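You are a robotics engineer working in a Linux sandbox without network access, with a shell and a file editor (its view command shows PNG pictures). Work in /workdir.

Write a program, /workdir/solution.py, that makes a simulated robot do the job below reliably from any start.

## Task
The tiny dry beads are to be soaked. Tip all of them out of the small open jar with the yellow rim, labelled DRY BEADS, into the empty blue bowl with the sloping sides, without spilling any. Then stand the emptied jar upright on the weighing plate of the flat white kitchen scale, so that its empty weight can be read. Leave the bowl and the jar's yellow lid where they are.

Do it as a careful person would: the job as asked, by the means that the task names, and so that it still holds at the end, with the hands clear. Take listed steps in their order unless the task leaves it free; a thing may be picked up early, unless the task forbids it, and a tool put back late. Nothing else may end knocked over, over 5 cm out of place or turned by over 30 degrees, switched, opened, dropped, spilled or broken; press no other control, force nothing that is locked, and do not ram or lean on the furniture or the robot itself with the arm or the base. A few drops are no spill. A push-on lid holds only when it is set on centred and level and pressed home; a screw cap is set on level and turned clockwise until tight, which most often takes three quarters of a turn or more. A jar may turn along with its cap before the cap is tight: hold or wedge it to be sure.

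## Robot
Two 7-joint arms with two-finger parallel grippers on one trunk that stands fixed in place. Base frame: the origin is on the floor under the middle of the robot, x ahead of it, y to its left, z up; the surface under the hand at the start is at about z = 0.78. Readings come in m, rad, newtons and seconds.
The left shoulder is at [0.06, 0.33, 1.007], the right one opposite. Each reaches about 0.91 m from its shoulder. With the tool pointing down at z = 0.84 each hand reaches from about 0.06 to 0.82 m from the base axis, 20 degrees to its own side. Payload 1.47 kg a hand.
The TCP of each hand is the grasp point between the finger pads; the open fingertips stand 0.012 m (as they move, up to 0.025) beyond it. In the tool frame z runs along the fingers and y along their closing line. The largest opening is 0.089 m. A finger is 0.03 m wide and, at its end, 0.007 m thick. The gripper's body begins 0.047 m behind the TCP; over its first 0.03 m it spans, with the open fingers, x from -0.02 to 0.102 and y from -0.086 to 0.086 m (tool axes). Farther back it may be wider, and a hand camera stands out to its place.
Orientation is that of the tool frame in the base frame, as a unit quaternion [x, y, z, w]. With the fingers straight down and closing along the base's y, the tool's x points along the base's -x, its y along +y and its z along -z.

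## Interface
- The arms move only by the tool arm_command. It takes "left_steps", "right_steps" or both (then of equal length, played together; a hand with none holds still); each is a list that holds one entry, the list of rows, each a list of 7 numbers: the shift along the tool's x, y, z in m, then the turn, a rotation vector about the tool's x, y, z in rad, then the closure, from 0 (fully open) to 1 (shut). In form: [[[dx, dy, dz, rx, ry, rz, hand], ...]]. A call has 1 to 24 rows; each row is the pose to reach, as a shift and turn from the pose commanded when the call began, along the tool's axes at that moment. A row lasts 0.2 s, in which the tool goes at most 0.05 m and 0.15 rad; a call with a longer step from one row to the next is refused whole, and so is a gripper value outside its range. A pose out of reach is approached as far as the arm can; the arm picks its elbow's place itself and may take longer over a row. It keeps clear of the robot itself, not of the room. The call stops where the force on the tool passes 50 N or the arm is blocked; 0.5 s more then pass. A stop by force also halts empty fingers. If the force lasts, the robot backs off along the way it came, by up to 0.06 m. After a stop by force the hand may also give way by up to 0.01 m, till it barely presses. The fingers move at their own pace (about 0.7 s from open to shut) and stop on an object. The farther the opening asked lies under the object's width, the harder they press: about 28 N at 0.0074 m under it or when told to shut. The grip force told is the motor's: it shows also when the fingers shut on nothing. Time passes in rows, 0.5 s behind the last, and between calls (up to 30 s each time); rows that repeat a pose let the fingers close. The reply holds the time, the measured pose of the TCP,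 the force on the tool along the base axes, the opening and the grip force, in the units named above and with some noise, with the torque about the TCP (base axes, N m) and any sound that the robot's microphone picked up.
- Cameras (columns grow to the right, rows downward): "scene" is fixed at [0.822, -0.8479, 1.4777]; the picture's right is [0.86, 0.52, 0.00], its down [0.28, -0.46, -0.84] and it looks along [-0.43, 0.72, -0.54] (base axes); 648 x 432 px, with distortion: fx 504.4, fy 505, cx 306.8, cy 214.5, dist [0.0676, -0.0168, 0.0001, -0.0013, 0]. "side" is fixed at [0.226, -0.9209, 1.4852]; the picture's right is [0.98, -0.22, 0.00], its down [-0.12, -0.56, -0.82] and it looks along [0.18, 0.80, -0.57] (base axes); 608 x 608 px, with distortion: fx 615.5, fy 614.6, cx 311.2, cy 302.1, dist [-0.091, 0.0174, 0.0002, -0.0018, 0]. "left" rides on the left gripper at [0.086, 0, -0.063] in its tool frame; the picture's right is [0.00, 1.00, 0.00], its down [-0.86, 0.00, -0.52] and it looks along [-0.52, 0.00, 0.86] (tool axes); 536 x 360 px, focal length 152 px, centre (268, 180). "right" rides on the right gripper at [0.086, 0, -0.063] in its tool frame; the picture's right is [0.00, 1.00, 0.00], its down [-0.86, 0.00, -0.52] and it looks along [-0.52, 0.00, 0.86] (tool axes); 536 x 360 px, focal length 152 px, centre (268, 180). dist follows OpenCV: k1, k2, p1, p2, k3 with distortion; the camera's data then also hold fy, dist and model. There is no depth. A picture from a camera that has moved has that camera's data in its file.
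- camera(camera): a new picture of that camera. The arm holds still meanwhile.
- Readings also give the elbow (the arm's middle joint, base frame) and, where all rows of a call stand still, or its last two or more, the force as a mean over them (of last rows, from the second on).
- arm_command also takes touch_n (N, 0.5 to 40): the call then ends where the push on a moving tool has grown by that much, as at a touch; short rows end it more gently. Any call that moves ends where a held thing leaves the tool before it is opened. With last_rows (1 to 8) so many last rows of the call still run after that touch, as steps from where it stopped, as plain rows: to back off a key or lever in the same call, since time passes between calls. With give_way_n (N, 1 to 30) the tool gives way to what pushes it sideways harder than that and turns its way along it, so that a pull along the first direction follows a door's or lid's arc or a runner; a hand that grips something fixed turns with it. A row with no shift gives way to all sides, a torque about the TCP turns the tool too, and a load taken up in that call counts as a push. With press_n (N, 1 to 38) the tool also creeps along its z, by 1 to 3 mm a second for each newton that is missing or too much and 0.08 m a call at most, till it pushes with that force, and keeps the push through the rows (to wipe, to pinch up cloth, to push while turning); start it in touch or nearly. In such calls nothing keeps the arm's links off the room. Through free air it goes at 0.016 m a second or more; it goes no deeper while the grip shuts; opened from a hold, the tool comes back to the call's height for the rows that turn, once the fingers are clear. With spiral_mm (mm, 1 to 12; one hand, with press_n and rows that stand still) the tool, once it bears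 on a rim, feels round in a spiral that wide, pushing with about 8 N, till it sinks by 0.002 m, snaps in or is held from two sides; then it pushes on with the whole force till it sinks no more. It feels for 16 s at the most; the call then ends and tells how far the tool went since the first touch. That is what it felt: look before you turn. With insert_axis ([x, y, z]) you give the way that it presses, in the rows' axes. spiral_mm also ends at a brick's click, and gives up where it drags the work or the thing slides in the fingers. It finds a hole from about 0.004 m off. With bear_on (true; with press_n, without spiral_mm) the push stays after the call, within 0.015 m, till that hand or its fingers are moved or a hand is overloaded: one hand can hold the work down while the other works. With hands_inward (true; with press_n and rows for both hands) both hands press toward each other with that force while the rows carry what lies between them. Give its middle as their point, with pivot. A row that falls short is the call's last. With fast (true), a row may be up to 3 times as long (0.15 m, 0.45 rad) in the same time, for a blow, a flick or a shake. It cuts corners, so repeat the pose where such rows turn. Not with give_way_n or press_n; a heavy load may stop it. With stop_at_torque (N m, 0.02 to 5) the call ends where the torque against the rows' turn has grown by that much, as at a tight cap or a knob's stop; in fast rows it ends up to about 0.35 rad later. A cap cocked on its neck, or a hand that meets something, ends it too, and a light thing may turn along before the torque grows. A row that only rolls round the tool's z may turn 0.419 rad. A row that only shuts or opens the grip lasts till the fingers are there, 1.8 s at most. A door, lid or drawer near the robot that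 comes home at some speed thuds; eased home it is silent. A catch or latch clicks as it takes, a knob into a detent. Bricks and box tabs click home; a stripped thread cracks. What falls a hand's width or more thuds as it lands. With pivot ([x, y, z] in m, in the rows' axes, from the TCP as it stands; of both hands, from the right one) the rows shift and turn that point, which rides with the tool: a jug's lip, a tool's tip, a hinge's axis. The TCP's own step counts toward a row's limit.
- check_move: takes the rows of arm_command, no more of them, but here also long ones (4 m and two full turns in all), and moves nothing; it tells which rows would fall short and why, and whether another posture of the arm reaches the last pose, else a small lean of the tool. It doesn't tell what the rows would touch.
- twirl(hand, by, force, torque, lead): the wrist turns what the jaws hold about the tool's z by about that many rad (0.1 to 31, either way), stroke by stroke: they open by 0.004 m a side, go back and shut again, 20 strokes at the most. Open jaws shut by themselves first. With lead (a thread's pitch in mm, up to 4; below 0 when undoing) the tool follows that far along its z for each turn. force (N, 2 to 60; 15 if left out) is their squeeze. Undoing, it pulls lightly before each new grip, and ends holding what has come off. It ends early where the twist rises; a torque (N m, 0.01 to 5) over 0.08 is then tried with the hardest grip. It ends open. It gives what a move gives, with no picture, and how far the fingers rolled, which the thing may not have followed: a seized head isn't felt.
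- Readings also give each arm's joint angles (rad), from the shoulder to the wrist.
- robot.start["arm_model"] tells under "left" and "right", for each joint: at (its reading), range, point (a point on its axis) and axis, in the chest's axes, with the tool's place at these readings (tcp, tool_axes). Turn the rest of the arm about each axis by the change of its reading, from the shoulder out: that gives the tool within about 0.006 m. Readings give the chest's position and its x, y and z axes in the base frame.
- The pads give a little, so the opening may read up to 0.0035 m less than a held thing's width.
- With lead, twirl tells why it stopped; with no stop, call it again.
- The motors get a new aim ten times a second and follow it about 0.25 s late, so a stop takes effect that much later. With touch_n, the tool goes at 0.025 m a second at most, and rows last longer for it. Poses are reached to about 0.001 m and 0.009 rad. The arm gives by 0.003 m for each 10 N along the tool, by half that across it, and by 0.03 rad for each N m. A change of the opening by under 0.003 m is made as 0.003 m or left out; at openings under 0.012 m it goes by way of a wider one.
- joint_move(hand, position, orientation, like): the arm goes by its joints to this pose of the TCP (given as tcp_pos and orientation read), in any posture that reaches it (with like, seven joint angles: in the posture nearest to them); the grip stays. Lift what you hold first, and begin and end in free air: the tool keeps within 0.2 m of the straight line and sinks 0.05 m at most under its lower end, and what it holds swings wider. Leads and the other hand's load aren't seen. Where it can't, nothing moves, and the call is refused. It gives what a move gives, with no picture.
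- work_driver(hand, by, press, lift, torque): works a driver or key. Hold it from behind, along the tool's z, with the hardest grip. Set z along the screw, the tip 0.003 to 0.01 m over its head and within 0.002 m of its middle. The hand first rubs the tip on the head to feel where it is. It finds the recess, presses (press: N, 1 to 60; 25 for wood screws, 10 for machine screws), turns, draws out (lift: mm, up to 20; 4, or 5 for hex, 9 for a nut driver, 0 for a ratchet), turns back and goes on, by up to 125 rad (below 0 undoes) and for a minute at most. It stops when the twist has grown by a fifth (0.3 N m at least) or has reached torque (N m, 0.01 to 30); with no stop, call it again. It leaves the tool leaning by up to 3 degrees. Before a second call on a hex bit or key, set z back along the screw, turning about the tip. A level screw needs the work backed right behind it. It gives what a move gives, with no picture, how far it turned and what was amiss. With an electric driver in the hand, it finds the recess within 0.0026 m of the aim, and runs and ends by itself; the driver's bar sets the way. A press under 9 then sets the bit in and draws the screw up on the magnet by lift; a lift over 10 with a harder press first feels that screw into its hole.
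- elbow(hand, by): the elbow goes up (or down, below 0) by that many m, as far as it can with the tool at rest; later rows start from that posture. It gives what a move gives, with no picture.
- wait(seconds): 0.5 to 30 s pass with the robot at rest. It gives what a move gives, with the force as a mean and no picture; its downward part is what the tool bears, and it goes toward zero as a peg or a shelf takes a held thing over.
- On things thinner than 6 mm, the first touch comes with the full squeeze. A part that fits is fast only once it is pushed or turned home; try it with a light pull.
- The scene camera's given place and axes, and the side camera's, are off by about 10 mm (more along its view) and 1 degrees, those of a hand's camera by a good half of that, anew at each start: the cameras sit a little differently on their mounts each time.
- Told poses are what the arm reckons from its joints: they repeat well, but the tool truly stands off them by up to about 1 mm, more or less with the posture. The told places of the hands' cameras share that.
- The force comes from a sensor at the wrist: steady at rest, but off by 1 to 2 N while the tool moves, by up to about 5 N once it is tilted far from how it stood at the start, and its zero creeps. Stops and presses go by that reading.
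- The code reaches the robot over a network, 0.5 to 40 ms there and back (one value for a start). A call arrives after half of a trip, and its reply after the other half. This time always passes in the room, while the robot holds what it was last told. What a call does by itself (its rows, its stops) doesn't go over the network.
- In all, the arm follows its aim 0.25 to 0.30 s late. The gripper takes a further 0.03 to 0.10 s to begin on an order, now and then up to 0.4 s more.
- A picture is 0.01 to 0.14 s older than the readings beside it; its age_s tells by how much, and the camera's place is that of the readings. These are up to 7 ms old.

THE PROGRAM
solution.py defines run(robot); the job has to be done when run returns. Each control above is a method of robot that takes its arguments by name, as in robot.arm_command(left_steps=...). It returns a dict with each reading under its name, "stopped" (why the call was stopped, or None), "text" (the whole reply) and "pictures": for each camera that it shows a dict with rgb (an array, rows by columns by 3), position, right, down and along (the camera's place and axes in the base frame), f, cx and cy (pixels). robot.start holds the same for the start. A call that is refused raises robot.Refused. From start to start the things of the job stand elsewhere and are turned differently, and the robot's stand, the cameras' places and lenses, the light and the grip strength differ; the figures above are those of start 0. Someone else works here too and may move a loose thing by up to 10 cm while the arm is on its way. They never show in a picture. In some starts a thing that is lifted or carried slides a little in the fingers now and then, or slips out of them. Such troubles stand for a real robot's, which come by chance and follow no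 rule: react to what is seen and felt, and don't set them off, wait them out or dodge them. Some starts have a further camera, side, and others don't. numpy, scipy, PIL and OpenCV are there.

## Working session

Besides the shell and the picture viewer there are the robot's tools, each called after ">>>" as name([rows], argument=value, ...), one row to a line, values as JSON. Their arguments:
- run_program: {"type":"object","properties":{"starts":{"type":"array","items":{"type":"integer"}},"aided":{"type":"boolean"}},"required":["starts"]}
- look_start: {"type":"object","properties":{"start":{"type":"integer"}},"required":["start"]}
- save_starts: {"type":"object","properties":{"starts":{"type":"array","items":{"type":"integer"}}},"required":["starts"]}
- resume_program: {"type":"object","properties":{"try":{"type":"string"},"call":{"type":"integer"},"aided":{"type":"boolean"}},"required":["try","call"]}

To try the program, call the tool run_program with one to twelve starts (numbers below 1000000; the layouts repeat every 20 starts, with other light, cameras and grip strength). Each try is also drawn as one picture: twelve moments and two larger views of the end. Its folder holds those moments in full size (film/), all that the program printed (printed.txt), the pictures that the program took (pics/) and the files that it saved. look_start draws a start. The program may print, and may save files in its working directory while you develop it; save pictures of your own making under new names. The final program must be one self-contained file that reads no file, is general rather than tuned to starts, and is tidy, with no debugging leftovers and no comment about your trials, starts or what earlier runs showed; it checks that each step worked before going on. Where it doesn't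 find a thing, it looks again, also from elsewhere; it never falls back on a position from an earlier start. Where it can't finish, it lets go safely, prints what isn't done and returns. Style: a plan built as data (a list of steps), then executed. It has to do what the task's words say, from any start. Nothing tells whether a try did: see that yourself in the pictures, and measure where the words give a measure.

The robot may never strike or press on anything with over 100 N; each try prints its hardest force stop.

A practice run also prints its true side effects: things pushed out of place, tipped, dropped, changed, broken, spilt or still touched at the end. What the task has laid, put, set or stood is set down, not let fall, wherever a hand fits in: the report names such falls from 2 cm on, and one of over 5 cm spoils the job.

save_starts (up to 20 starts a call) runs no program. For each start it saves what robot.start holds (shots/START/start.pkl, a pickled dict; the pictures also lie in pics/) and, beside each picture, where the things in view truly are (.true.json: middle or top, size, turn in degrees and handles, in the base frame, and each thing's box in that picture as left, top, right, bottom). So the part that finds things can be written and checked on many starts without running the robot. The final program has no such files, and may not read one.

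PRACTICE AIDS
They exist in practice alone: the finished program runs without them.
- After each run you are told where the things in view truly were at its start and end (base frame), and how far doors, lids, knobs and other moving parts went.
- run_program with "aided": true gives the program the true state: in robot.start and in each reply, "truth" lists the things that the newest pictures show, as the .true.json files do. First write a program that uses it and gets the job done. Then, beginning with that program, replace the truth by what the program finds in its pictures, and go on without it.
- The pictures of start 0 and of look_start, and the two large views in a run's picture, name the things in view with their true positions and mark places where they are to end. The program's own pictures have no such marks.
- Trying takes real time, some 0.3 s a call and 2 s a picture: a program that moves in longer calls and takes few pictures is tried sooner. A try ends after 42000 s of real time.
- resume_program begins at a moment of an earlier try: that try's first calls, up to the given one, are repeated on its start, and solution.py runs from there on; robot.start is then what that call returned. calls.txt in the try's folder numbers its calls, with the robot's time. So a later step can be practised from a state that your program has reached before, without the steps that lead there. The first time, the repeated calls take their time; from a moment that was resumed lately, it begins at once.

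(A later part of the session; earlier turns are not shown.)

>>> run_program(starts=[5,6,7,8,9,10,11,12,13,14,15,17], aided=true)

```text
start 5: the program ran to its end; ended at 89 s after 68 calls; force stops 0; side effects: none; picture: runs/006_start5/film.png
truly, at the start (base frame, m): dry beads jar middle [0.483, -0.326, 0.806], turned 141.0 degrees; soaking bowl middle [0.404, 0.097, 0.81], turned -146.0 degrees; kitchen scale pan top [0.801, 0.19, 0.798], turned -90.0 degrees; dry beads jar lid middle [0.43, -0.25, 0.786], turned -90.0 degrees
truly, at the end (base frame, m): dry beads jar middle [0.802, 0.19, 0.824], turned 89.0 degrees; soaking bowl middle [0.404, 0.097, 0.81], turned -146.0 degrees; kitchen scale pan top [0.801, 0.19, 0.798], turned -90.0 degrees; kitchen scale tare button middle [0.697, 0.135, 0.799], slid to -0.0 (shut 0.0, open 0.002); dry beads jar lid middle [0.43, -0.25, 0.786], turned -90.0 degrees; kitchen scale middle [0.783, 0.19, 0.789], turned -90.0 degrees; spoon middle [0.588, -0.14, 0.789], turned -82.0 degrees
truly, parts that move: kitchen scale tare button slides from 0 (shut) to 2 (open) mm: -0 at the start, -0 to -0 on the way, -0 at the end; rubber roll turns from 0 (shut) to 360 (open) degrees: 0 at the start, 0 to 0 on the way, 0 at the end; dial turns from 0 (shut) to 355 (open) degrees: 0 at the start, 0 to 0 on the way, 0 at the end; top craft drawer unit drawer slides from 0 (shut) to 365 (open) mm: 0 at the start, 0 to 0 on the way, 0 at the end
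[]

start 6: the program ran to its end; ended at 88 s after 67 calls; force stops 0; side effects: none; picture: runs/006_start6/film.png
truly, at the start (base frame, m): dry beads jar middle [0.475, -0.232, 0.806], turned -116.0 degrees; soaking bowl middle [0.412, 0.098, 0.81], turned -32.0 degrees; kitchen scale pan top [0.834, 0.09, 0.798], turned -90.0 degrees; dry beads jar lid middle [0.43, -0.35, 0.786], turned -90.0 degrees
truly, at the end (base frame, m): dry beads jar middle [0.834, 0.089, 0.824], turned -101.0 degrees; soaking bowl middle [0.412, 0.098, 0.81], turned -32.0 degrees; kitchen scale pan top [0.834, 0.09, 0.798], turned -90.0 degrees; dry beads jar lid middle [0.43, -0.35, 0.786], turned -90.0 degrees; kitchen scale tare button middle [0.73, 0.035, 0.799], slid to -0.0 (shut 0.0, open 0.002); gift card middle [0.71, 0.43, 0.871], turned -86.0 degrees
truly, parts that move: kitchen scale tare button slides from 0 (shut) to 2 (open) mm: -0 at the start, -0 to -0 on the way, -0 at the end; dial turns from 0 (shut) to 355 (open) degrees: 0 at the start, 0 to 0 on the way, 0 at the end; top craft drawer unit drawer slides from 0 (shut) to 365 (open) mm: 0 at the start, 0 to 0 on the way, 0 at the end
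[]

start 7: the program ran to its end; ended at 110 s after 92 calls; force stops 0; side effects: none; picture: runs/006_start7/film.png
truly, at the start (base frame, m): dry beads jar middle [0.386, -0.226, 0.806], turned 42.0 degrees; soaking bowl middle [0.545, 0.113, 0.81], turned -131.0 degrees; kitchen scale pan top [0.818, 0.041, 0.798], turned -90.0 degrees
truly, at the end (base frame, m): dry beads jar middle [0.819, 0.04, 0.824], turned -44.0 degrees; soaking bowl middle [0.545, 0.113, 0.81], turned -131.0 degrees; kitchen scale pan top [0.818, 0.041, 0.798], turned -90.0 degrees; kitchen scale tare button middle [0.714, -0.014, 0.799], slid to -0.0 (shut 0.0, open 0.002); dry beads jar lid middle [0.48, -0.35, 0.786], turned -90.0 degrees; kitchen scale middle [0.8, 0.041, 0.789], turned -90.0 degrees
truly, parts that move: kitchen scale tare button slides from 0 (shut) to 2 (open) mm: -0 at the start, -0 to -0 on the way, -0 at the end; dial turns from 0 (shut) to 355 (open) degrees: 0 at the start, 0 to 0 on the way, 0 at the end
['!! LOST', '!! LOST']

start 8: the program ran to its end; ended at 93 s after 72 calls; force stops 0; side effects: none; picture: runs/006_start8/film.png
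truly, at the start (base frame, m): dry beads jar middle [0.32, 0.004, 0.806], turned 46.0 degrees; soaking bowl middle [0.422, 0.192, 0.81], turned 135.0 degrees; kitchen scale pan top [0.821, 0.19, 0.798], turned -90.0 degrees; dry beads jar lid middle [0.43, -0.25, 0.786], turned -90.0 degrees; spoon middle [0.608, -0.14, 0.789], turned -82.0 degrees
truly, at the end (base frame, m): dry beads jar middle [0.822, 0.19, 0.824], turned -8.0 degrees; soaking bowl middle [0.422, 0.192, 0.81], turned 135.0 degrees; kitchen scale pan top [0.821, 0.19, 0.798], turned -90.0 degrees; kitchen scale tare button middle [0.717, 0.135, 0.799], slid to -0.0 (shut 0.0, open 0.002); dry beads jar lid middle [0.43, -0.25, 0.786], turned -90.0 degrees; spoon middle [0.608, -0.14, 0.789], turned -82.0 degrees; kitchen scale middle [0.803, 0.19, 0.789], turned -90.0 degrees
truly, parts that move: kitchen scale tare button slides from 0 (shut) to 2 (open) mm: -0 at the start, -0 to -0 on the way, -0 at the end; dial turns from 0 (shut) to 355 (open) degrees: 0 at the start, 0 to 0 on the way, 0 at the end; top craft drawer unit drawer slides from 0 (shut) to 365 (open) mm: 0 at the start, 0 to 0 on the way, 0 at the end
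['!! JAR MOVED']

start 9: the program ran to its end; ended at 80 s after 62 calls; force stops 0; side effects: dry bead jar tipped; picture: runs/006_start9/film.png
truly, at the start (base frame, m): dry beads jar middle [0.336, -0.244, 0.806], turned -134.0 degrees; soaking bowl middle [0.427, 0.035, 0.81], turned -95.0 degrees; kitchen scale pan top [0.768, 0.184, 0.798], turned -90.0 degrees; dry beads jar lid middle [0.43, -0.3, 0.786], turned -90.0 degrees; spoon middle [0.555, -0.146, 0.789], turned -82.0 degrees
truly, at the end (base frame, m): dry beads jar middle [0.751, 0.024, 0.806], turned -50.0 degrees; soaking bowl middle [0.427, 0.035, 0.81], turned -95.0 degrees; kitchen scale pan top [0.768, 0.184, 0.798], turned -90.0 degrees; kitchen scale tare button middle [0.664, 0.129, 0.799], slid to -0.0 (shut 0.0, open 0.002); dry beads jar lid middle [0.43, -0.3, 0.786], turned -90.0 degrees; kitchen scale middle [0.75, 0.184, 0.789], turned -90.0 degrees; spoon middle [0.555, -0.146, 0.789], turned -82.0 degrees; bead bowl middle [0.69, -0.146, 0.808], turned -90.0 degrees
truly, parts that move: kitchen scale tare button slides from 0 (shut) to 2 (open) mm: -0 at the start, -0 to -0 on the way, -0 at the end; dial turns from 0 (shut) to 355 (open) degrees: 0 at the start, 0 to 0 on the way, 0 at the end
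['!! LOST']

start 10: the program ran to its end; ended at 87 s after 68 calls; force stops 0; side effects: none; picture: runs/006_start10/film.png
truly, at the start (base frame, m): dry beads jar middle [0.321, -0.169, 0.806], turned 0.0 degrees; soaking bowl middle [0.498, 0.116, 0.81], turned -139.0 degrees; kitchen scale pan top [0.733, 0.09, 0.798], turned -90.0 degrees; spoon middle [0.52, -0.24, 0.789], turned -82.0 degrees; dry beads jar lid middle [0.43, -0.35, 0.786], turned -90.0 degrees; kitchen scale tare button middle [0.629, 0.035, 0.799], slid to -0.0 (shut 0.0, open 0.002); bead bowl middle [0.655, -0.24, 0.808], turned -90.0 degrees
truly, at the end (base frame, m): dry beads jar middle [0.734, 0.091, 0.824], turned -85.0 degrees; soaking bowl middle [0.498, 0.116, 0.81], turned -139.0 degrees; kitchen scale pan top [0.733, 0.09, 0.798], turned -90.0 degrees; kitchen scale tare button middle [0.629, 0.035, 0.799], slid to -0.0 (shut 0.0, open 0.002); kitchen scale middle [0.715, 0.09, 0.789], turned -90.0 degrees; dry beads jar lid middle [0.43, -0.35, 0.786], turned -90.0 degrees; gift card middle [0.71, 0.43, 0.871], turned -86.0 degrees
truly, parts that move: kitchen scale tare button slides from 0 (shut) to 2 (open) mm: -0 at the start, -0 to -0 on the way, -0 at the end; dial turns from 0 (shut) to 355 (open) degrees: 0 at the start, 0 to 0 on the way, 0 at the end; top craft drawer unit drawer slides from 0 (shut) to 365 (open) mm: 0 at the start, 0 to 0 on the way, 0 at the end
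[]

start 11: the program ran to its end; ended at 90 s after 68 calls; force stops 0; side effects: none; picture: runs/006_start11/film.png
truly, at the start (base frame, m): dry beads jar middle [0.633, 0.015, 0.806], turned -160.0 degrees; soaking bowl middle [0.453, 0.004, 0.81], turned -81.0 degrees; kitchen scale pan top [0.806, 0.19, 0.798], turned -90.0 degrees
truly, at the end (base frame, m): dry beads jar middle [0.806, 0.191, 0.824], turned -130.0 degrees; soaking bowl middle [0.453, 0.004, 0.81], turned -81.0 degrees; kitchen scale pan top [0.806, 0.19, 0.798], turned -90.0 degrees; kitchen scale tare button middle [0.702, 0.135, 0.799], slid to -0.0 (shut 0.0, open 0.002); dry beads jar lid middle [0.43, -0.25, 0.786], turned -90.0 degrees; kitchen scale middle [0.788, 0.19, 0.789], turned -90.0 degrees; spoon middle [0.593, -0.14, 0.789], turned -82.0 degrees
truly, parts that move: kitchen scale tare button slides from 0 (shut) to 2 (open) mm: -0 at the start, -0 to -0 on the way, -0 at the end; dial turns from 0 (shut) to 355 (open) degrees: 0 at the start, 0 to 0 on the way, 0 at the end; top craft drawer unit drawer slides from 0 (shut) to 365 (open) mm: 0 at the start, 0 to 0 on the way, 0 at the end
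[]

start 12: the program ran to its end; ended at 89 s after 72 calls; force stops 0; side effects: none; picture: runs/006_start12/film.png
truly, at the start (base frame, m): dry beads jar middle [0.33, -0.351, 0.806], turned 142.0 degrees; soaking bowl middle [0.588, 0.024, 0.81], turned -6.0 degrees; kitchen scale pan top [0.818, 0.075, 0.798], turned -90.0 degrees; dry beads jar lid middle [0.48, -0.3, 0.786], turned -90.0 degrees
truly, at the end (base frame, m): dry beads jar middle [0.817, 0.075, 0.824], turned 86.0 degrees; soaking bowl middle [0.588, 0.024, 0.81], turned -6.0 degrees; kitchen scale pan top [0.818, 0.075, 0.798], turned -90.0 degrees; kitchen scale tare button middle [0.714, 0.02, 0.799], slid to -0.0 (shut 0.0, open 0.002); dry beads jar lid middle [0.48, -0.3, 0.786], turned -90.0 degrees; kitchen scale middle [0.8, 0.075, 0.789], turned -90.0 degrees
truly, parts that move: kitchen scale tare button slides from 0 (shut) to 2 (open) mm: -0 at the start, -0 to -0 on the way, -0 at the end; dial turns from 0 (shut) to 355 (open) degrees: 0 at the start, 0 to 0 on the way, 0 at the end
['!! JAR MOVED']

start 13: the program ran to its end; ended at 90 s after 72 calls; force stops 0; side effects: none; picture: runs/006_start13/film.png
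truly, at the start (base frame, m): dry beads jar middle [0.392, -0.175, 0.806], turned -97.0 degrees; soaking bowl middle [0.334, 0.132, 0.81], turned 125.0 degrees; kitchen scale pan top [0.715, 0.09, 0.798], turned -90.0 degrees; spoon middle [0.502, -0.24, 0.789], turned -82.0 degrees; dry beads jar lid middle [0.43, -0.35, 0.786], turned -90.0 degrees
truly, at the end (base frame, m): dry beads jar middle [0.714, 0.089, 0.824], turned -54.0 degrees; soaking bowl middle [0.334, 0.132, 0.81], turned 125.0 degrees; kitchen scale pan top [0.715, 0.09, 0.798], turned -90.0 degrees; kitchen scale tare button middle [0.611, 0.035, 0.799], slid to -0.0 (shut 0.0, open 0.002); kitchen scale middle [0.697, 0.09, 0.789], turned -90.0 degrees; dry beads jar lid middle [0.43, -0.35, 0.786], turned -90.0 degrees; gift card middle [0.71, 0.43, 0.871], turned -86.0 degrees; spoon middle [0.502, -0.24, 0.789], turned -82.0 degrees
truly, parts that move: kitchen scale tare button slides from 0 (shut) to 2 (open) mm: -0 at the start, -0 to -0 on the way, -0 at the end; dial turns from 0 (shut) to 355 (open) degrees: 0 at the start, 0 to 0 on the way, 0 at the end; top craft drawer unit drawer slides from 0 (shut) to 365 (open) mm: 0 at the start, 0 to 0 on the way, 0 at the end
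['!! JAR MOVED']

start 14: the program crashed; ended at 36 s after 31 calls; force stops 0; side effects: dry bead jar tipped; dry bead jar is still touched; picture: runs/006_start14/film.png
truly, at the start (base frame, m): dry beads jar middle [0.312, -0.155, 0.806], turned 156.0 degrees; soaking bowl middle [0.31, 0.164, 0.81], turned -98.0 degrees; kitchen scale pan top [0.719, 0.14, 0.798], turned -90.0 degrees; spoon middle [0.506, -0.19, 0.789], turned -82.0 degrees; dry beads jar lid middle [0.43, -0.3, 0.786], turned -90.0 degrees
truly, at the end (base frame, m): dry beads jar middle [0.34, 0.156, 0.899], turned 39.0 degrees; soaking bowl middle [0.31, 0.164, 0.81], turned -98.0 degrees; kitchen scale pan top [0.719, 0.14, 0.798], turned -90.0 degrees; kitchen scale tare button middle [0.615, 0.085, 0.799], slid to -0.0 (shut 0.0, open 0.002); kitchen scale middle [0.701, 0.14, 0.789], turned -90.0 degrees; spoon middle [0.506, -0.19, 0.789], turned -82.0 degrees
truly, parts that move: kitchen scale tare button slides from 0 (shut) to 2 (open) mm: -0 at the start, -0 to -0 on the way, -0 at the end
Traceback (most recent call last):
  File "solution.py", line 141, in run
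    try: job(b)
         ~~~^^^
  File "solution.py", line 125, in job
    b.go(h,[tip(C,a,th)],f'tip{th}',turn=0.05 if th<101 else 0.02); b.pic(h,th)
    ~~~~^^^^^^^^^^^^^^^^^^^^^^^^^^^^^^^^^^^^^^^^^^^^^^^^^^^^^^^^^^
  File "solution.py", line 54, in go
    s.last=s.r.arm_command(**{h+'_steps':[rows]},**kw); s.pose(h); s.note(h,tag)
           ~~~~~~~~~~~~~~~^^^^^^^^^^^^^^^^^^^^^^^^^^^^
Refused: row 1 steps farther than a row can; nothing moved

start 15: the program crashed; ended at 95 s after 72 calls; force stops 0; side effects: none; picture: runs/006_start15/film.png
truly, at the start (base frame, m): dry beads jar middle [0.229, -0.275, 0.806], turned 8.0 degrees; soaking bowl middle [0.423, -0.002, 0.81], turned -49.0 degrees; kitchen scale pan top [0.783, 0.14, 0.798], turned -90.0 degrees; dry beads jar lid middle [0.38, -0.3, 0.786], turned -90.0 degrees; kitchen scale tare button middle [0.679, 0.085, 0.799], slid to -0.0 (shut 0.0, open 0.002)
truly, at the end (base frame, m): dry beads jar middle [0.784, 0.139, 0.824], turned -32.0 degrees; soaking bowl middle [0.423, -0.002, 0.81], turned -49.0 degrees; kitchen scale pan top [0.783, 0.14, 0.798], turned -90.0 degrees; kitchen scale tare button middle [0.679, 0.085, 0.799], slid to -0.0 (shut 0.0, open 0.002); kitchen scale middle [0.765, 0.14, 0.789], turned -90.0 degrees; dial middle [0.88, 0.38, 0.918], turned to 0.0 degrees (shut 0.0, open 355.0); kitchen timer middle [0.88, 0.38, 0.887], turned -90.0 degrees; measuring jug middle [0.935, -0.02, 0.838], turned 110.0 degrees; gift card middle [0.66, 0.48, 0.871], turned -86.0 degrees; bead bowl middle [0.705, -0.19, 0.808], turned -90.0 degrees; dry beads jar lid middle [0.38, -0.3, 0.786], turned -90.0 degrees; spoon middle [0.57, -0.19, 0.789], turned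 -82.0 degrees; rubber stamp middle [0.84, 0.55, 0.908], turned -90.0 degrees; top craft drawer unit drawer middle [0.707, 0.54, 0.746], slid to 0.0 (shut 0.0, open 0.365)
truly, parts that move: kitchen scale tare button slides from 0 (shut) to 2 (open) mm: -0 at the start, -0 to -0 on the way, -0 at the end; dial turns from 0 (shut) to 355 (open) degrees: 0 at the start, 0 to 0 on the way, 0 at the end; top craft drawer unit drawer slides from 0 (shut) to 365 (open) mm: 0 at the start, 0 to 0 on the way, 0 at the end
Traceback (most recent call last):
  File "solution.py", line 141, in run
    try: job(b)
         ~~~^^^
  File "solution.py", line 136, in job
    b.go(h,[[0.45,0.14,1.05,rad(60),0]],'away'); b.pic(h,'end'); b.pic('scene','end')
    ~~~~^^^^^^^^^^^^^^^^^^^^^^^^^^^^^^^^^^^^^^^
  File "solution.py", line 54, in go
    s.last=s.r.arm_command(**{h+'_steps':[rows]},**kw); s.pose(h); s.note(h,tag)
           ~~~~~~~~~~~~~~~^^^^^^^^^^^^^^^^^^^^^^^^^^^^
Refused: row 1 steps farther than a row can; nothing moved

start 17: the program crashed; ended at 104 s after 71 calls; force stops 0; side effects: none; picture: runs/006_start17/film.png
truly, at the start (base frame, m): dry beads jar middle [0.666, -0.396, 0.806], turned -38.0 degrees; soaking bowl middle [0.466, -0.103, 0.81], turned -98.0 degrees; kitchen scale pan top [0.846, 0.09, 0.798], turned -90.0 degrees
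truly, at the end (base frame, m): dry beads jar middle [0.848, 0.089, 0.824], turned -168.0 degrees; soaking bowl middle [0.466, -0.103, 0.81], turned -98.0 degrees; kitchen scale pan top [0.846, 0.09, 0.798], turned -90.0 degrees; kitchen scale tare button middle [0.742, 0.035, 0.799], slid to -0.0 (shut 0.0, open 0.002); kitchen scale middle [0.828, 0.09, 0.789], turned -90.0 degrees; dial middle [0.93, 0.33, 0.918], turned to 0.0 degrees (shut 0.0, open 355.0); kitchen timer middle [0.93, 0.33, 0.887], turned -90.0 degrees; measuring jug middle [0.998, -0.07, 0.838], turned 110.0 degrees; gift card middle [0.71, 0.43, 0.871], turned -86.0 degrees; bead bowl middle [0.768, -0.24, 0.808], turned -90.0 degrees; dry beads jar lid middle [0.43, -0.35, 0.786], turned -90.0 degrees; spoon middle [0.633, -0.24, 0.789], turned -82.0 degrees; rubber stamp middle [0.89, 0.5, 0.908], turned -90.0 degrees; top craft drawer unit drawer middle [0.757, 0.49, 0.746], slid to 0.0 (shut 0.0, open 0.365)
truly, parts that move: kitchen scale tare button slides from 0 (shut) to 2 (open) mm: -0 at the start, -0 to -0 on the way, -0 at the end; rubber roll turns from 0 (shut) to 360 (open) degrees: 0 at the start, 0 to 0 on the way, 0 at the end; dial turns from 0 (shut) to 355 (open) degrees: 0 at the start, 0 to 0 on the way, 0 at the end; top craft drawer unit drawer slides from 0 (shut) to 365 (open) mm: 0 at the start, 0 to 0 on the way, 0 at the end
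Traceback (most recent call last):
  File "solution.py", line 141, in run
    try: job(b)
         ~~~^^^
  File "solution.py", line 136, in job
    b.go(h,[[0.45,0.14,1.05,rad(60),0]],'away'); b.pic(h,'end'); b.pic('scene','end')
    ~~~~^^^^^^^^^^^^^^^^^^^^^^^^^^^^^^^^^^^^^^^
  File "solution.py", line 54, in go
    s.last=s.r.arm_command(**{h+'_steps':[rows]},**kw); s.pose(h); s.note(h,tag)
           ~~~~~~~~~~~~~~~^^^^^^^^^^^^^^^^^^^^^^^^^^^^
Refused: row 1 steps farther than a row can; nothing moved
```

```bash
cd /workdir && ls && cat dev/exp1.py
```

```text
dev
pics
runs
shots
solution.py
start0
view
import numpy as np
from scipy.spatial.transform import Rotation as Rot
rad=np.radians
def unit(v): return v/np.maximum(np.linalg.norm(v,axis=-1,keepdims=True),1e-9)
def dot(a,b): return (a*b).sum(-1)
def axes(az,lean):
    az,lean=np.broadcast_arrays(az,lean)
    c,s,cl,sl=np.cos(az),np.sin(az),np.cos(lean),np.sin(lean)
    return np.stack([np.stack([-c*cl,-s*cl,-sl],-1),np.stack([-s,c,0*c],-1),np.stack([c*sl,s*sl,-cl],-1)],-1)
UP=np.array([0,0,1.0])
def posture(side,p,az,lean):
    S=np.array([0.06,0.33*side,1.007]); R=axes(az,lean); z=R[...,2]; x=R[...,0]
    G=p-0.247*z-S; W=G.copy(); a,b=0.2977,0.3512
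    for _ in range(12):
        d=np.linalg.norm(W,axis=-1); dc=np.clip(d,0.08,a+b-1e-4)
        out=unit(W*[1,1,0]); el=np.arcsin(W[...,2]/d)-np.arccos((b*b+dc*dc-a*a)/(2*b*dc))-0.2225
        f=out*np.cos(el)[...,None]+UP*np.sin(el)[...,None]
        n=unit(f-dot(f,z)[...,None]*z); W=0.4*W+0.6*(G-0.076*n)
    q6=np.arccos(dot(f,z)); a6=unit(np.cross(f,z)); a4=np.cross(UP,out)
    q5=np.arctan2(dot(np.cross(a4,a6),f),dot(a4,a6))*-side
    q7=np.arctan2(dot(np.cross(n,x),z),dot(n,x))*-side
    return d,q5,q6,q7,W+S
import pickle
np.set_printoptions(precision=3,suppress=True,linewidth=200)
SIDE={'left':1,'right':-1}
BODY=np.array([[0.008,s*0.048,0.008,0.01] for s in (-1,1)]+[[0,s*0.066,-0.055,0.022] for s in (-1,1)]+[[0,0,-0.08,0.04],[0,0,-0.13,0.045],[0,0,-0.19,0.045],[0,0,-0.26,0.048],[0.087,0,-0.075,0.02],[-0.035,0,-0.1,0.025]])
def dense(keys,step=0.03,turn=0.1):
    out=[]
    for a,b in zip(keys[:-1],keys[1:]):
        n=max(1,int(np.ceil(max(np.linalg.norm(b[:3]-a[:3])/step,np.linalg.norm(b[3:]-a[3:])/turn))))
        out+=[a+(b-a)*k/n for k in range(1,n+1)]
    return np.array(out)
def strain(h,P):
    d,q5,q6,q7,W=posture(SIDE[h],P[...,:3],P[...,3],P[...,4]); q7=np.unwrap(q7,axis=-1)
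    m=np.minimum.reduce([(0.645-d)/0.04,(d-0.17)/0.08,(q6-0.2)/0.5,(2.8-q6)/0.4,(3.0-abs(q7))/0.4,(2.9-abs(q5))/0.5])
    return m.min(-1)
class B:
    def __init__(s,robot):
        s.r=robot; s.last=robot.start; s.grip={h:0.0 for h in SIDE}; s.az={h:0.0 for h in SIDE}; s.log=[]; s.T={}; s.seen(robot.start); s.rel=None
    def seen(s,r):
        for t in r['truth']:
            o=s.T.get(t['name'])
            if o and 'centre' in t and t['name']!='dry beads jar' and np.linalg.norm(np.subtract(o['centre'],t['centre']))>0.003: print('!! MOVED',t['name'],o['centre'],t['centre'],'t',s.last['t'])
            s.T[t['name']]=t
    def at(s,n): t=s.T[n]; return np.array(t.get('centre',t.get('top')))
    def pose(s,h):
        R=Rot.from_quat(s.last[h+'_orientation']).as_matrix(); az=np.arctan2(-R[0,1],R[1,1]); az+=2*np.pi*np.round((s.az[h]-az)/2/np.pi); s.az[h]=az
        return np.array([*s.last[h+'_tcp_pos'],az,np.arctan2(-R[2,0],-R[2,2])])
    def go(s,h,keys,tag='',step=0.03,turn=0.1,**kw):
        P=dense([s.pose(h)]+[np.array(k,float) for k in keys],step,turn)
        for i in range(0,len(P),16):
            p0=np.array(s.last[h+'_tcp_pos']); R0=Rot.from_quat(s.last[h+'_orientation']).as_matrix()
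            rows=[[*map(float,R0.T@(p[:3]-p0)),*map(float,Rot.from_matrix(R0.T@axes(p[3],p[4])).as_rotvec()),s.grip[h]] for p in P[i:i+16]]
            s.last=s.r.arm_command(**{h+'_steps':[rows]},**kw); s.pose(h); s.note(h,tag)
            if s.last['stopped']: print('   stopped',s.last['stopped']); return False
        return True
    def note(s,h,tag):
        r=s.last; s.seen(r); p=s.pose(h); j=s.T['dry beads jar']; d,q5,q6,q7,W=posture(SIDE[h],p[:3],p[3],p[4])
        rel=axes(p[3],p[4]).T@(np.array(j['centre'])-p[:3])
        extra=[l for l in r['text'].split('\n') if not l.startswith(('t:','left_','right_','chest','left joints','right joints','stopped'))]
        print(f"{r['t']:6.1f} {h[0]} {tag:7s} jar {j['centre']} tilt {j['tilt']} rel {rel if np.linalg.norm(rel)<0.06 else ''} lean {np.degrees(p[4]):.0f} w {r[h+'_gripper_width']} elbow z {r[h+'_elbow'][2]} q {np.array(r[h+'_joint angles']).round(2)} model {np.array([q5,q6,q7]).round(2)}",*extra)
    def hand(s,h,g):
        s.grip[h]=g; s.last=s.r.arm_command(**{h+'_steps':[[[0,0,0,0,0,0,g]]]}); s.note(h,'grip')
    def pic(s,cam,tag=''):
        r=s.r.camera(camera=cam); s.seen(r)
        s.log.append(dict(tag=tag,cam=cam,pic=r['pictures'][cam],truth=dict(s.T),last={k:v for k,v in s.last.items() if k not in('pictures','truth')}))
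    def clear(s,P,skip=()):
        X=P[...,None,:3]+np.einsum('...ij,kj->...ki',axes(P[...,3],P[...,4]),BODY[:,:3]); r=BODY[:,3]; best=np.full(X.shape[:-1],1.0)
        pan=s.at('kitchen scale pan'); obs=[(s.at('soaking bowl')[:2],0.066,0.839),(pan[:2]+[-0.078,-0.33],0.062,0.836),(pan[:2]+[0.15,-0.16],0.07,0.9)]
        obs+=[(pan[:2]+[-0.213-0.013*k,-0.33+0.09*k],0.025,0.798) for k in (-1,-.5,0,.5,1)]+[(pan[:2]+[-0.07,-0.55],0.07,0.792)]
        if 'dry beads jar lid' in s.T: obs.append((s.at('dry beads jar lid')[:2],0.024,0.792))
        if 'scale' not in skip: obs.append((pan[:2]-[0.018,0],0.125,0.80))
        obs+=[(pan[:2]+[-0.1+0.1*k,0.25],0.1,0.875) for k in range(3)]
        for k,(c,rr,top) in enumerate(obs):
            if k==0 and 'bowl' in skip: continue
            best=np.minimum(best,np.hypot(np.maximum(np.linalg.norm(X[...,:2]-c,axis=-1)-rr,0),np.maximum(X[...,2]-top,0))-r)
        return best.min((-1,-2))
    def best(s,h,make,skip=(),near=None):
        A=rad(np.arange(-70,330,5))*SIDE[h]; out=[]
        for a in A:
            P=dense([s.pose(h)*0+near if near is not None else s.pose(h)]+make(a),0.04,0.15); own=dense(make(a),0.02,0.1)
            out.append(min(strain(h,P),s.clear(own,skip)/0.025,1.2)-0.03*abs(a-P[0,3]))
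        k=int(np.argmax(out)); print('   plan',h,np.degrees(A[k]).round(),round(out[k],2)); return A[k],out[k]
def grasp(J,a,beta,up=0.0): return np.array([J[0]-0.005*np.cos(a),J[1]-0.005*np.sin(a),J[2]+0.032+up,a,beta])
def pick(b,h,beta):
    for attempt in range(4):
        J=b.at('dry beads jar')-[0,0,0.026]; J[2]=0.78
        a,_=b.best(h,lambda a:[grasp(J,a,beta,0.15),grasp(J,a,beta)])
        b.go(h,[grasp(J,a,beta,0.15)],'above'); b.pic(h,'above')
        b.go(h,[grasp(J,a,beta,0.07)],'hover'); b.pic(h,'hover')
        if np.linalg.norm(b.at('dry beads jar')[:2]-J[:2])>0.004: print('!! JAR MOVED'); b.go(h,[grasp(J,a,beta,0.15)]); continue
        b.go(h,[grasp(J,a,beta)],'down',step=0.01,touch_n=4); b.pic(h,'open')
        if np.linalg.norm(b.at('dry beads jar')[:2]-J[:2])>0.004: print('!! JAR MOVED LATE'); b.go(h,[grasp(J,a,beta,0.15)]); continue
        b.hand(h,0.48); b.pic(h,'closed')
        b.go(h,[grasp(J,a,beta,0.08)],'lift',step=0.015); b.pic(h,'lifted')
        if b.last[h+'_gripper_width']>0.052: return True
        print('!! LOST'); b.hand(h,0.0); b.go(h,[grasp(J,a,beta,0.15)])
        if b.T['dry beads jar']['tilt']>10: return False
def put(b,h,J,beta,up,skip=()):
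    a,_=b.best(h,lambda a:[grasp(J,a,beta,up),grasp(J,a,beta)],skip)
    b.go(h,[grasp(J,a,beta,up)],'carry',step=0.025); b.pic(h,'carried')
    if b.last[h+'_gripper_width']<0.052: print('!! LOST'); b.hand(h,0.0); return False
    b.go(h,[grasp(J,a,beta,0.02)],'lower',step=0.015); b.go(h,[grasp(J,a,beta,-0.008)],'touch',step=0.004,touch_n=2); b.pic(h,'set')
    b.hand(h,0.0); b.go(h,[grasp(J,a,beta,0.07)],'off',step=0.02); b.pic(h,'off'); return True
def job(b):
    park={'left':[0.25,0.42,1.12,rad(40),0],'right':[0.25,-0.42,1.12,rad(-40),0]}
    for h in SIDE: b.log.append(dict(tag='start',cam=h,pic=b.r.start['pictures'][h],truth=dict(b.T),last={k:v for k,v in b.last.items() if k not in('pictures','truth')}))
    for h in SIDE:
        s=SIDE[h]; b.go(h,[[0.42,0.14 if s>0 else -0.22,1.08,s*rad(90),0]],'survey',step=0.045,turn=0.14); b.pic(h,'survey')
    b.go('left',[[0.36,0.36,1.08,rad(0),rad(10)]],'survey',step=0.045,turn=0.14); b.pic('left','survey')
    b.go('left',[park['left']],'park',step=0.045,turn=0.14)
    b.go('right',[[0.45,-0.1,1.05,rad(-170),rad(0)]],'survey',step=0.045,turn=0.14); b.pic('right','survey')
    h='right'; beta=rad(42)
    if not pick(b,h,beta): return
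    lip=np.array([-0.029,0,-0.001])
    def tip(C,a,th):
        l=beta-rad(th); return np.array([*(C+[0,0,np.interp(th,[40,80,135],[0.905,0.875,0.872])]-0.008*np.array([np.cos(a),np.sin(a),0])-axes(a,l)@lip),a,l])
    for attempt in range(2):
        C=b.at('soaking bowl')*[1,1,0]
        a,_=b.best(h,lambda a:[tip(C,a,t) for t in (60,80,100,120,135)],('bowl',))
        b.go(h,[tip(C,a,60)],'carry',step=0.02,turn=0.07); b.pic(h,60)
        if np.linalg.norm(b.at('soaking bowl')[:2]-C[:2])<0.004: break
    if b.last[h+'_gripper_width']<0.052: print('!! LOST'); return
    for th in (80,100,112,122,135):
        b.go(h,[tip(C,a,th)],f'tip{th}',turn=0.05 if th<101 else 0.02); b.pic(h,th)
        if b.last[h+'_gripper_width']<0.052: print('!! LOST'); return
    b.go(h,[tip(C,a,t) for t in (100,80,60)],'back'); b.pic(h,'back')
    spots=[np.array([x,y,0.78]) for x in np.arange(0.3,0.6,0.04) for y in np.arange(-0.15,0.15,0.04)]; pan=b.at('kitchen scale pan')
    spots=[J for J in spots if J[0]>pan[0]-0.42 and J[1]<pan[1]]
    J=max(spots,key=lambda J:min(np.linalg.norm(J[:2]-C[:2])-0.066,np.linalg.norm(J[:2]-pan[:2]-[-0.22,-0.27])-0.05,np.linalg.norm(J[:2]-pan[:2])-0.15,0.13)-0.1*np.linalg.norm(J[:2]-[0.42,-0.02]))
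    if not put(b,h,J,beta,0.08): return
    p=b.pose(h); b.go(h,[[p[0],p[1],1.0,p[3],rad(10)],park[h]],'park',step=0.045,turn=0.14)
    h='left'; beta=rad(34); b.go(h,[[0.42,0.14,1.08,rad(90),0]],'survey',step=0.045,turn=0.14); b.pic(h,'survey2')
    if not pick(b,h,beta): return
    put(b,h,b.at('kitchen scale pan'),beta,0.06,('scale',))
    b.go(h,[[0.45,0.14,1.05,rad(60),0]],'away'); b.pic(h,'end'); b.pic('scene','end')
def run(robot):
    import contextlib
    with open('trace.txt','w') as f, contextlib.redirect_stdout(f):
        b=B(robot)
        try: job(b)
        finally: pickle.dump(b.log,open('log.pkl','wb'))
    print([l.strip() for l in open('trace.txt') if '!!' in l])
```

```bash
cd /workdir && cat dev/vis.py dev/sheet.py dev/kin.py dev/plan0.py; ls runs; ls runs/006_start9 runs/006_start9/film
```

```text
import numpy as np, cv2, pickle, json, glob
def load(i): return pickle.load(open(f'/workdir/shots/{i}/start.pkl','rb'))
def things(i):
    T={}
    for f in glob.glob(f'/workdir/shots/{i}/pics/*.true.json'):
        for t in json.load(open(f))['things']: T[t['name']]=t
    return T
def project(p, X):
    X=np.asarray(X,float); d=X-p['position']
    z=d@p['along']; x=d@p['right']/z; y=d@p['down']/z
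    if 'dist' in p:
        k1,k2,p1,p2,k3=p['dist']; r2=x*x+y*y; g=1+k1*r2+k2*r2*r2
        x,y=x*g+2*p1*x*y+p2*(r2+2*x*x), y*g+p1*(r2+2*y*y)+2*p2*x*y
    return np.stack([p['cx']+p['f']*x,p['cy']+p.get('fy',p['f'])*y],-1)
def ray(p,uv):
    K=np.array([[p['f'],0,p['cx']],[0,p.get('fy',p['f']),p['cy']],[0,0,1]])
    x,y=cv2.undistortPoints(np.array([[uv]],float),K,np.array(p.get('dist',[0]*5),float))[0,0]
    d=x*p['right']+y*p['down']+p['along']; return d/np.linalg.norm(d)
def tri(obs):
    A=np.zeros((3,3));b=np.zeros(3)
    for i,c,uv in obs:
        p=load(i)['pictures'][c]; o=p['position']-np.array(things(i)['kitchen scale pan']['top'])*[1,1,0]
        d=ray(p,uv); P=np.eye(3)-np.outer(d,d); A+=P;b+=P@o
    return np.linalg.solve(A,b)
def ortho(p,z,x0=0.1,x1=1.15,y0=-0.8,y1=0.5,res=0.002):
    X,Y=np.meshgrid(np.arange(x1,x0,-res),np.arange(y1,y0,-res),indexing='ij')
    uv=project(p,np.stack([X,Y,0*X+z],-1)).astype(np.float32)
    return cv2.remap(p['rgb'],uv[...,0],uv[...,1],cv2.INTER_LINEAR)
import sys, pickle
from PIL import Image, ImageDraw
def sheet(items, out, cols=3, crop=None, scale=1.0):
    ims=[]
    for tag, rgb in items:
        im=Image.fromarray(rgb)
        if crop: im=im.crop(crop)
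        if scale!=1: im=im.resize((int(im.width*scale),int(im.height*scale)),Image.BICUBIC)
        ImageDraw.Draw(im).text((4,4),str(tag),fill=(255,0,255)); ims.append(im)
    W=max(i.width for i in ims);H=max(i.height for i in ims)
    M=Image.new('RGB',(cols*W,-(-len(ims)//cols)*H))
    for k,im in enumerate(ims): M.paste(im,((k%cols)*W,(k//cols)*H))
    M.save(out)
import numpy as np
from scipy.spatial.transform import Rotation as Rot
class Arm:
    def __init__(s, start, hand):
        m = start['arm_model'][hand]
        s.at = np.array(m['at']); s.lim = np.array(m['range'])
        s.point = np.array(m['point']) + start['chest position']
        s.axis = np.array(m['axis']); s.axis /= np.linalg.norm(s.axis, axis=1)[:, None]
        s.tcp = np.array(m['tcp']) + start['chest position']; s.R = np.array(m['tool_axes']).T
    def fk(s, q):
        q = np.atleast_2d(q); n = len(q)
        R = np.tile(np.eye(3), (n, 1, 1)); t = np.zeros((n, 3)); P = []; A = []
        for j in range(7):
            p = R @ s.point[j] + t; P.append(p); A.append(R @ s.axis[j])
            R = R @ Rot.from_rotvec(np.outer(q[:, j] - s.at[j], s.axis[j])).as_matrix()
            t = p - R @ s.point[j]
        return R @ s.tcp + t, R @ s.R, np.stack(P, 1), np.stack(A, 1)
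    def jac(s, q):
        p, R, P, A = s.fk(q)
        return np.concatenate([np.cross(A, p[:, None] - P), A], 2).transpose(0, 2, 1)
import numpy as np
from scipy.spatial.transform import Rotation as Rot
rad=np.radians
def unit(v): return v/np.maximum(np.linalg.norm(v,axis=-1,keepdims=True),1e-9)
def dot(a,b): return (a*b).sum(-1)
def axes(az,lean):
    az,lean=np.broadcast_arrays(az,lean)
    c,s,cl,sl=np.cos(az),np.sin(az),np.cos(lean),np.sin(lean)
    return np.stack([np.stack([-c*cl,-s*cl,-sl],-1),np.stack([-s,c,0*c],-1),np.stack([c*sl,s*sl,-cl],-1)],-1)
UP=np.array([0,0,1.0])
def posture(side,p,az,lean):
    S=np.array([0.06,0.33*side,1.007]); R=axes(az,lean); z=R[...,2]; x=R[...,0]
    G=p-0.247*z-S; W=G.copy(); a,b=0.2977,0.3512
    for _ in range(12):
        d=np.linalg.norm(W,axis=-1); dc=np.clip(d,0.08,a+b-1e-4)
        out=unit(W*[1,1,0]); el=np.arcsin(W[...,2]/d)-np.arccos((b*b+dc*dc-a*a)/(2*b*dc))-0.2225
        f=out*np.cos(el)[...,None]+UP*np.sin(el)[...,None]
        n=unit(f-dot(f,z)[...,None]*z); W=0.4*W+0.6*(G-0.076*n)
    q6=np.arccos(dot(f,z)); a6=unit(np.cross(f,z)); a4=np.cross(UP,out)
    q5=np.arctan2(dot(np.cross(a4,a6),f),dot(a4,a6))*-side
    q7=np.arctan2(dot(np.cross(n,x),z),dot(n,x))*-side
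    return d,q5,q6,q7,W+S
if __name__=='__main__':
    import sys; sys.path.insert(0,'dev')
    from vis import things
    np.set_printoptions(precision=2,suppress=True,linewidth=200)
    print(posture(-1,np.array([0.42,-0.08,0.8056]),rad(-60),rad(-50)),'real q5..7 1.089 1.274 -2.611')
    print(posture(-1,np.array([0.42,-0.05,0.8063]),rad(0),rad(30)),'real -1.185, 0.276, -1.33')
    print(posture(1,np.array([0.377,0.1045,1.13]),rad(0),rad(0)),'real -0.037, 1.56, -2.489')
    def margin(side,p,az,lean):
        d,q5,q6,q7,W=posture(side,p,az,lean)
        return np.minimum.reduce([(0.645-d)/0.05,(d-0.17)/0.08,(q6-0.2)/0.5,(2.8-q6)/0.4,(3.0-abs(q7))/0.4,(2.9-abs(q5))/0.5])
    A=np.arange(0,360,10)
    def line(m): return ''.join('#' if v>=1 else '+' if v>0.5 else '-' if v>0 else ' ' for v in m)
    for i in range(20):
        T=things(i); jar=np.array(T['dry beads jar']['centre']); bowl=np.array(T['soaking bowl']['centre']); pan=np.array(T['kitchen scale pan']['top'])
        for side in (-1,1):
            az=rad(A*side)[:,None]
            g=margin(side,jar*[1,1,0]+np.array([[0,0,0.816],[0,0,0.89]]),az,rad(44)+np.zeros(2)).min(1)
            p=margin(side,bowl*[1,1,0]+[0,0,0.895],az,rad(44-np.arange(60,136,5))).min(1)
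            s=margin(side,pan*[1,1,0]+np.array([[0,0,0.834],[0,0,0.86]]),az,rad(44)+np.zeros(2)).min(1)
            print(f'{i:2d}',' RL'[1+(side>0)],'grasp|'+line(np.roll(g,6))+'| pour|'+line(np.roll(p,6))+'| place|'+line(np.roll(s,6))[:16]+'|')
    print('columns: -60..290 deg toward own side')
002_start16
003_start2
004_start12
004_start3
005_start0
005_start1
005_start3
005_start4
006_start10
006_start11
006_start12
006_start13
006_start14
006_start15
006_start17
006_start5
006_start6
006_start7
006_start8
006_start9
runs/006_start9:
calls.txt
film
film.png
log.pkl
pics
printed.txt
solution.py
trace.txt

runs/006_start9/film:
00_0s.png
01_6s.png
02_20s.png
03_27s.png
04_33s.png
05_38s.png
06_51s.png
07_57s.png
08_62s.png
09_70s.png
10_80s.png
11_80s.png
```

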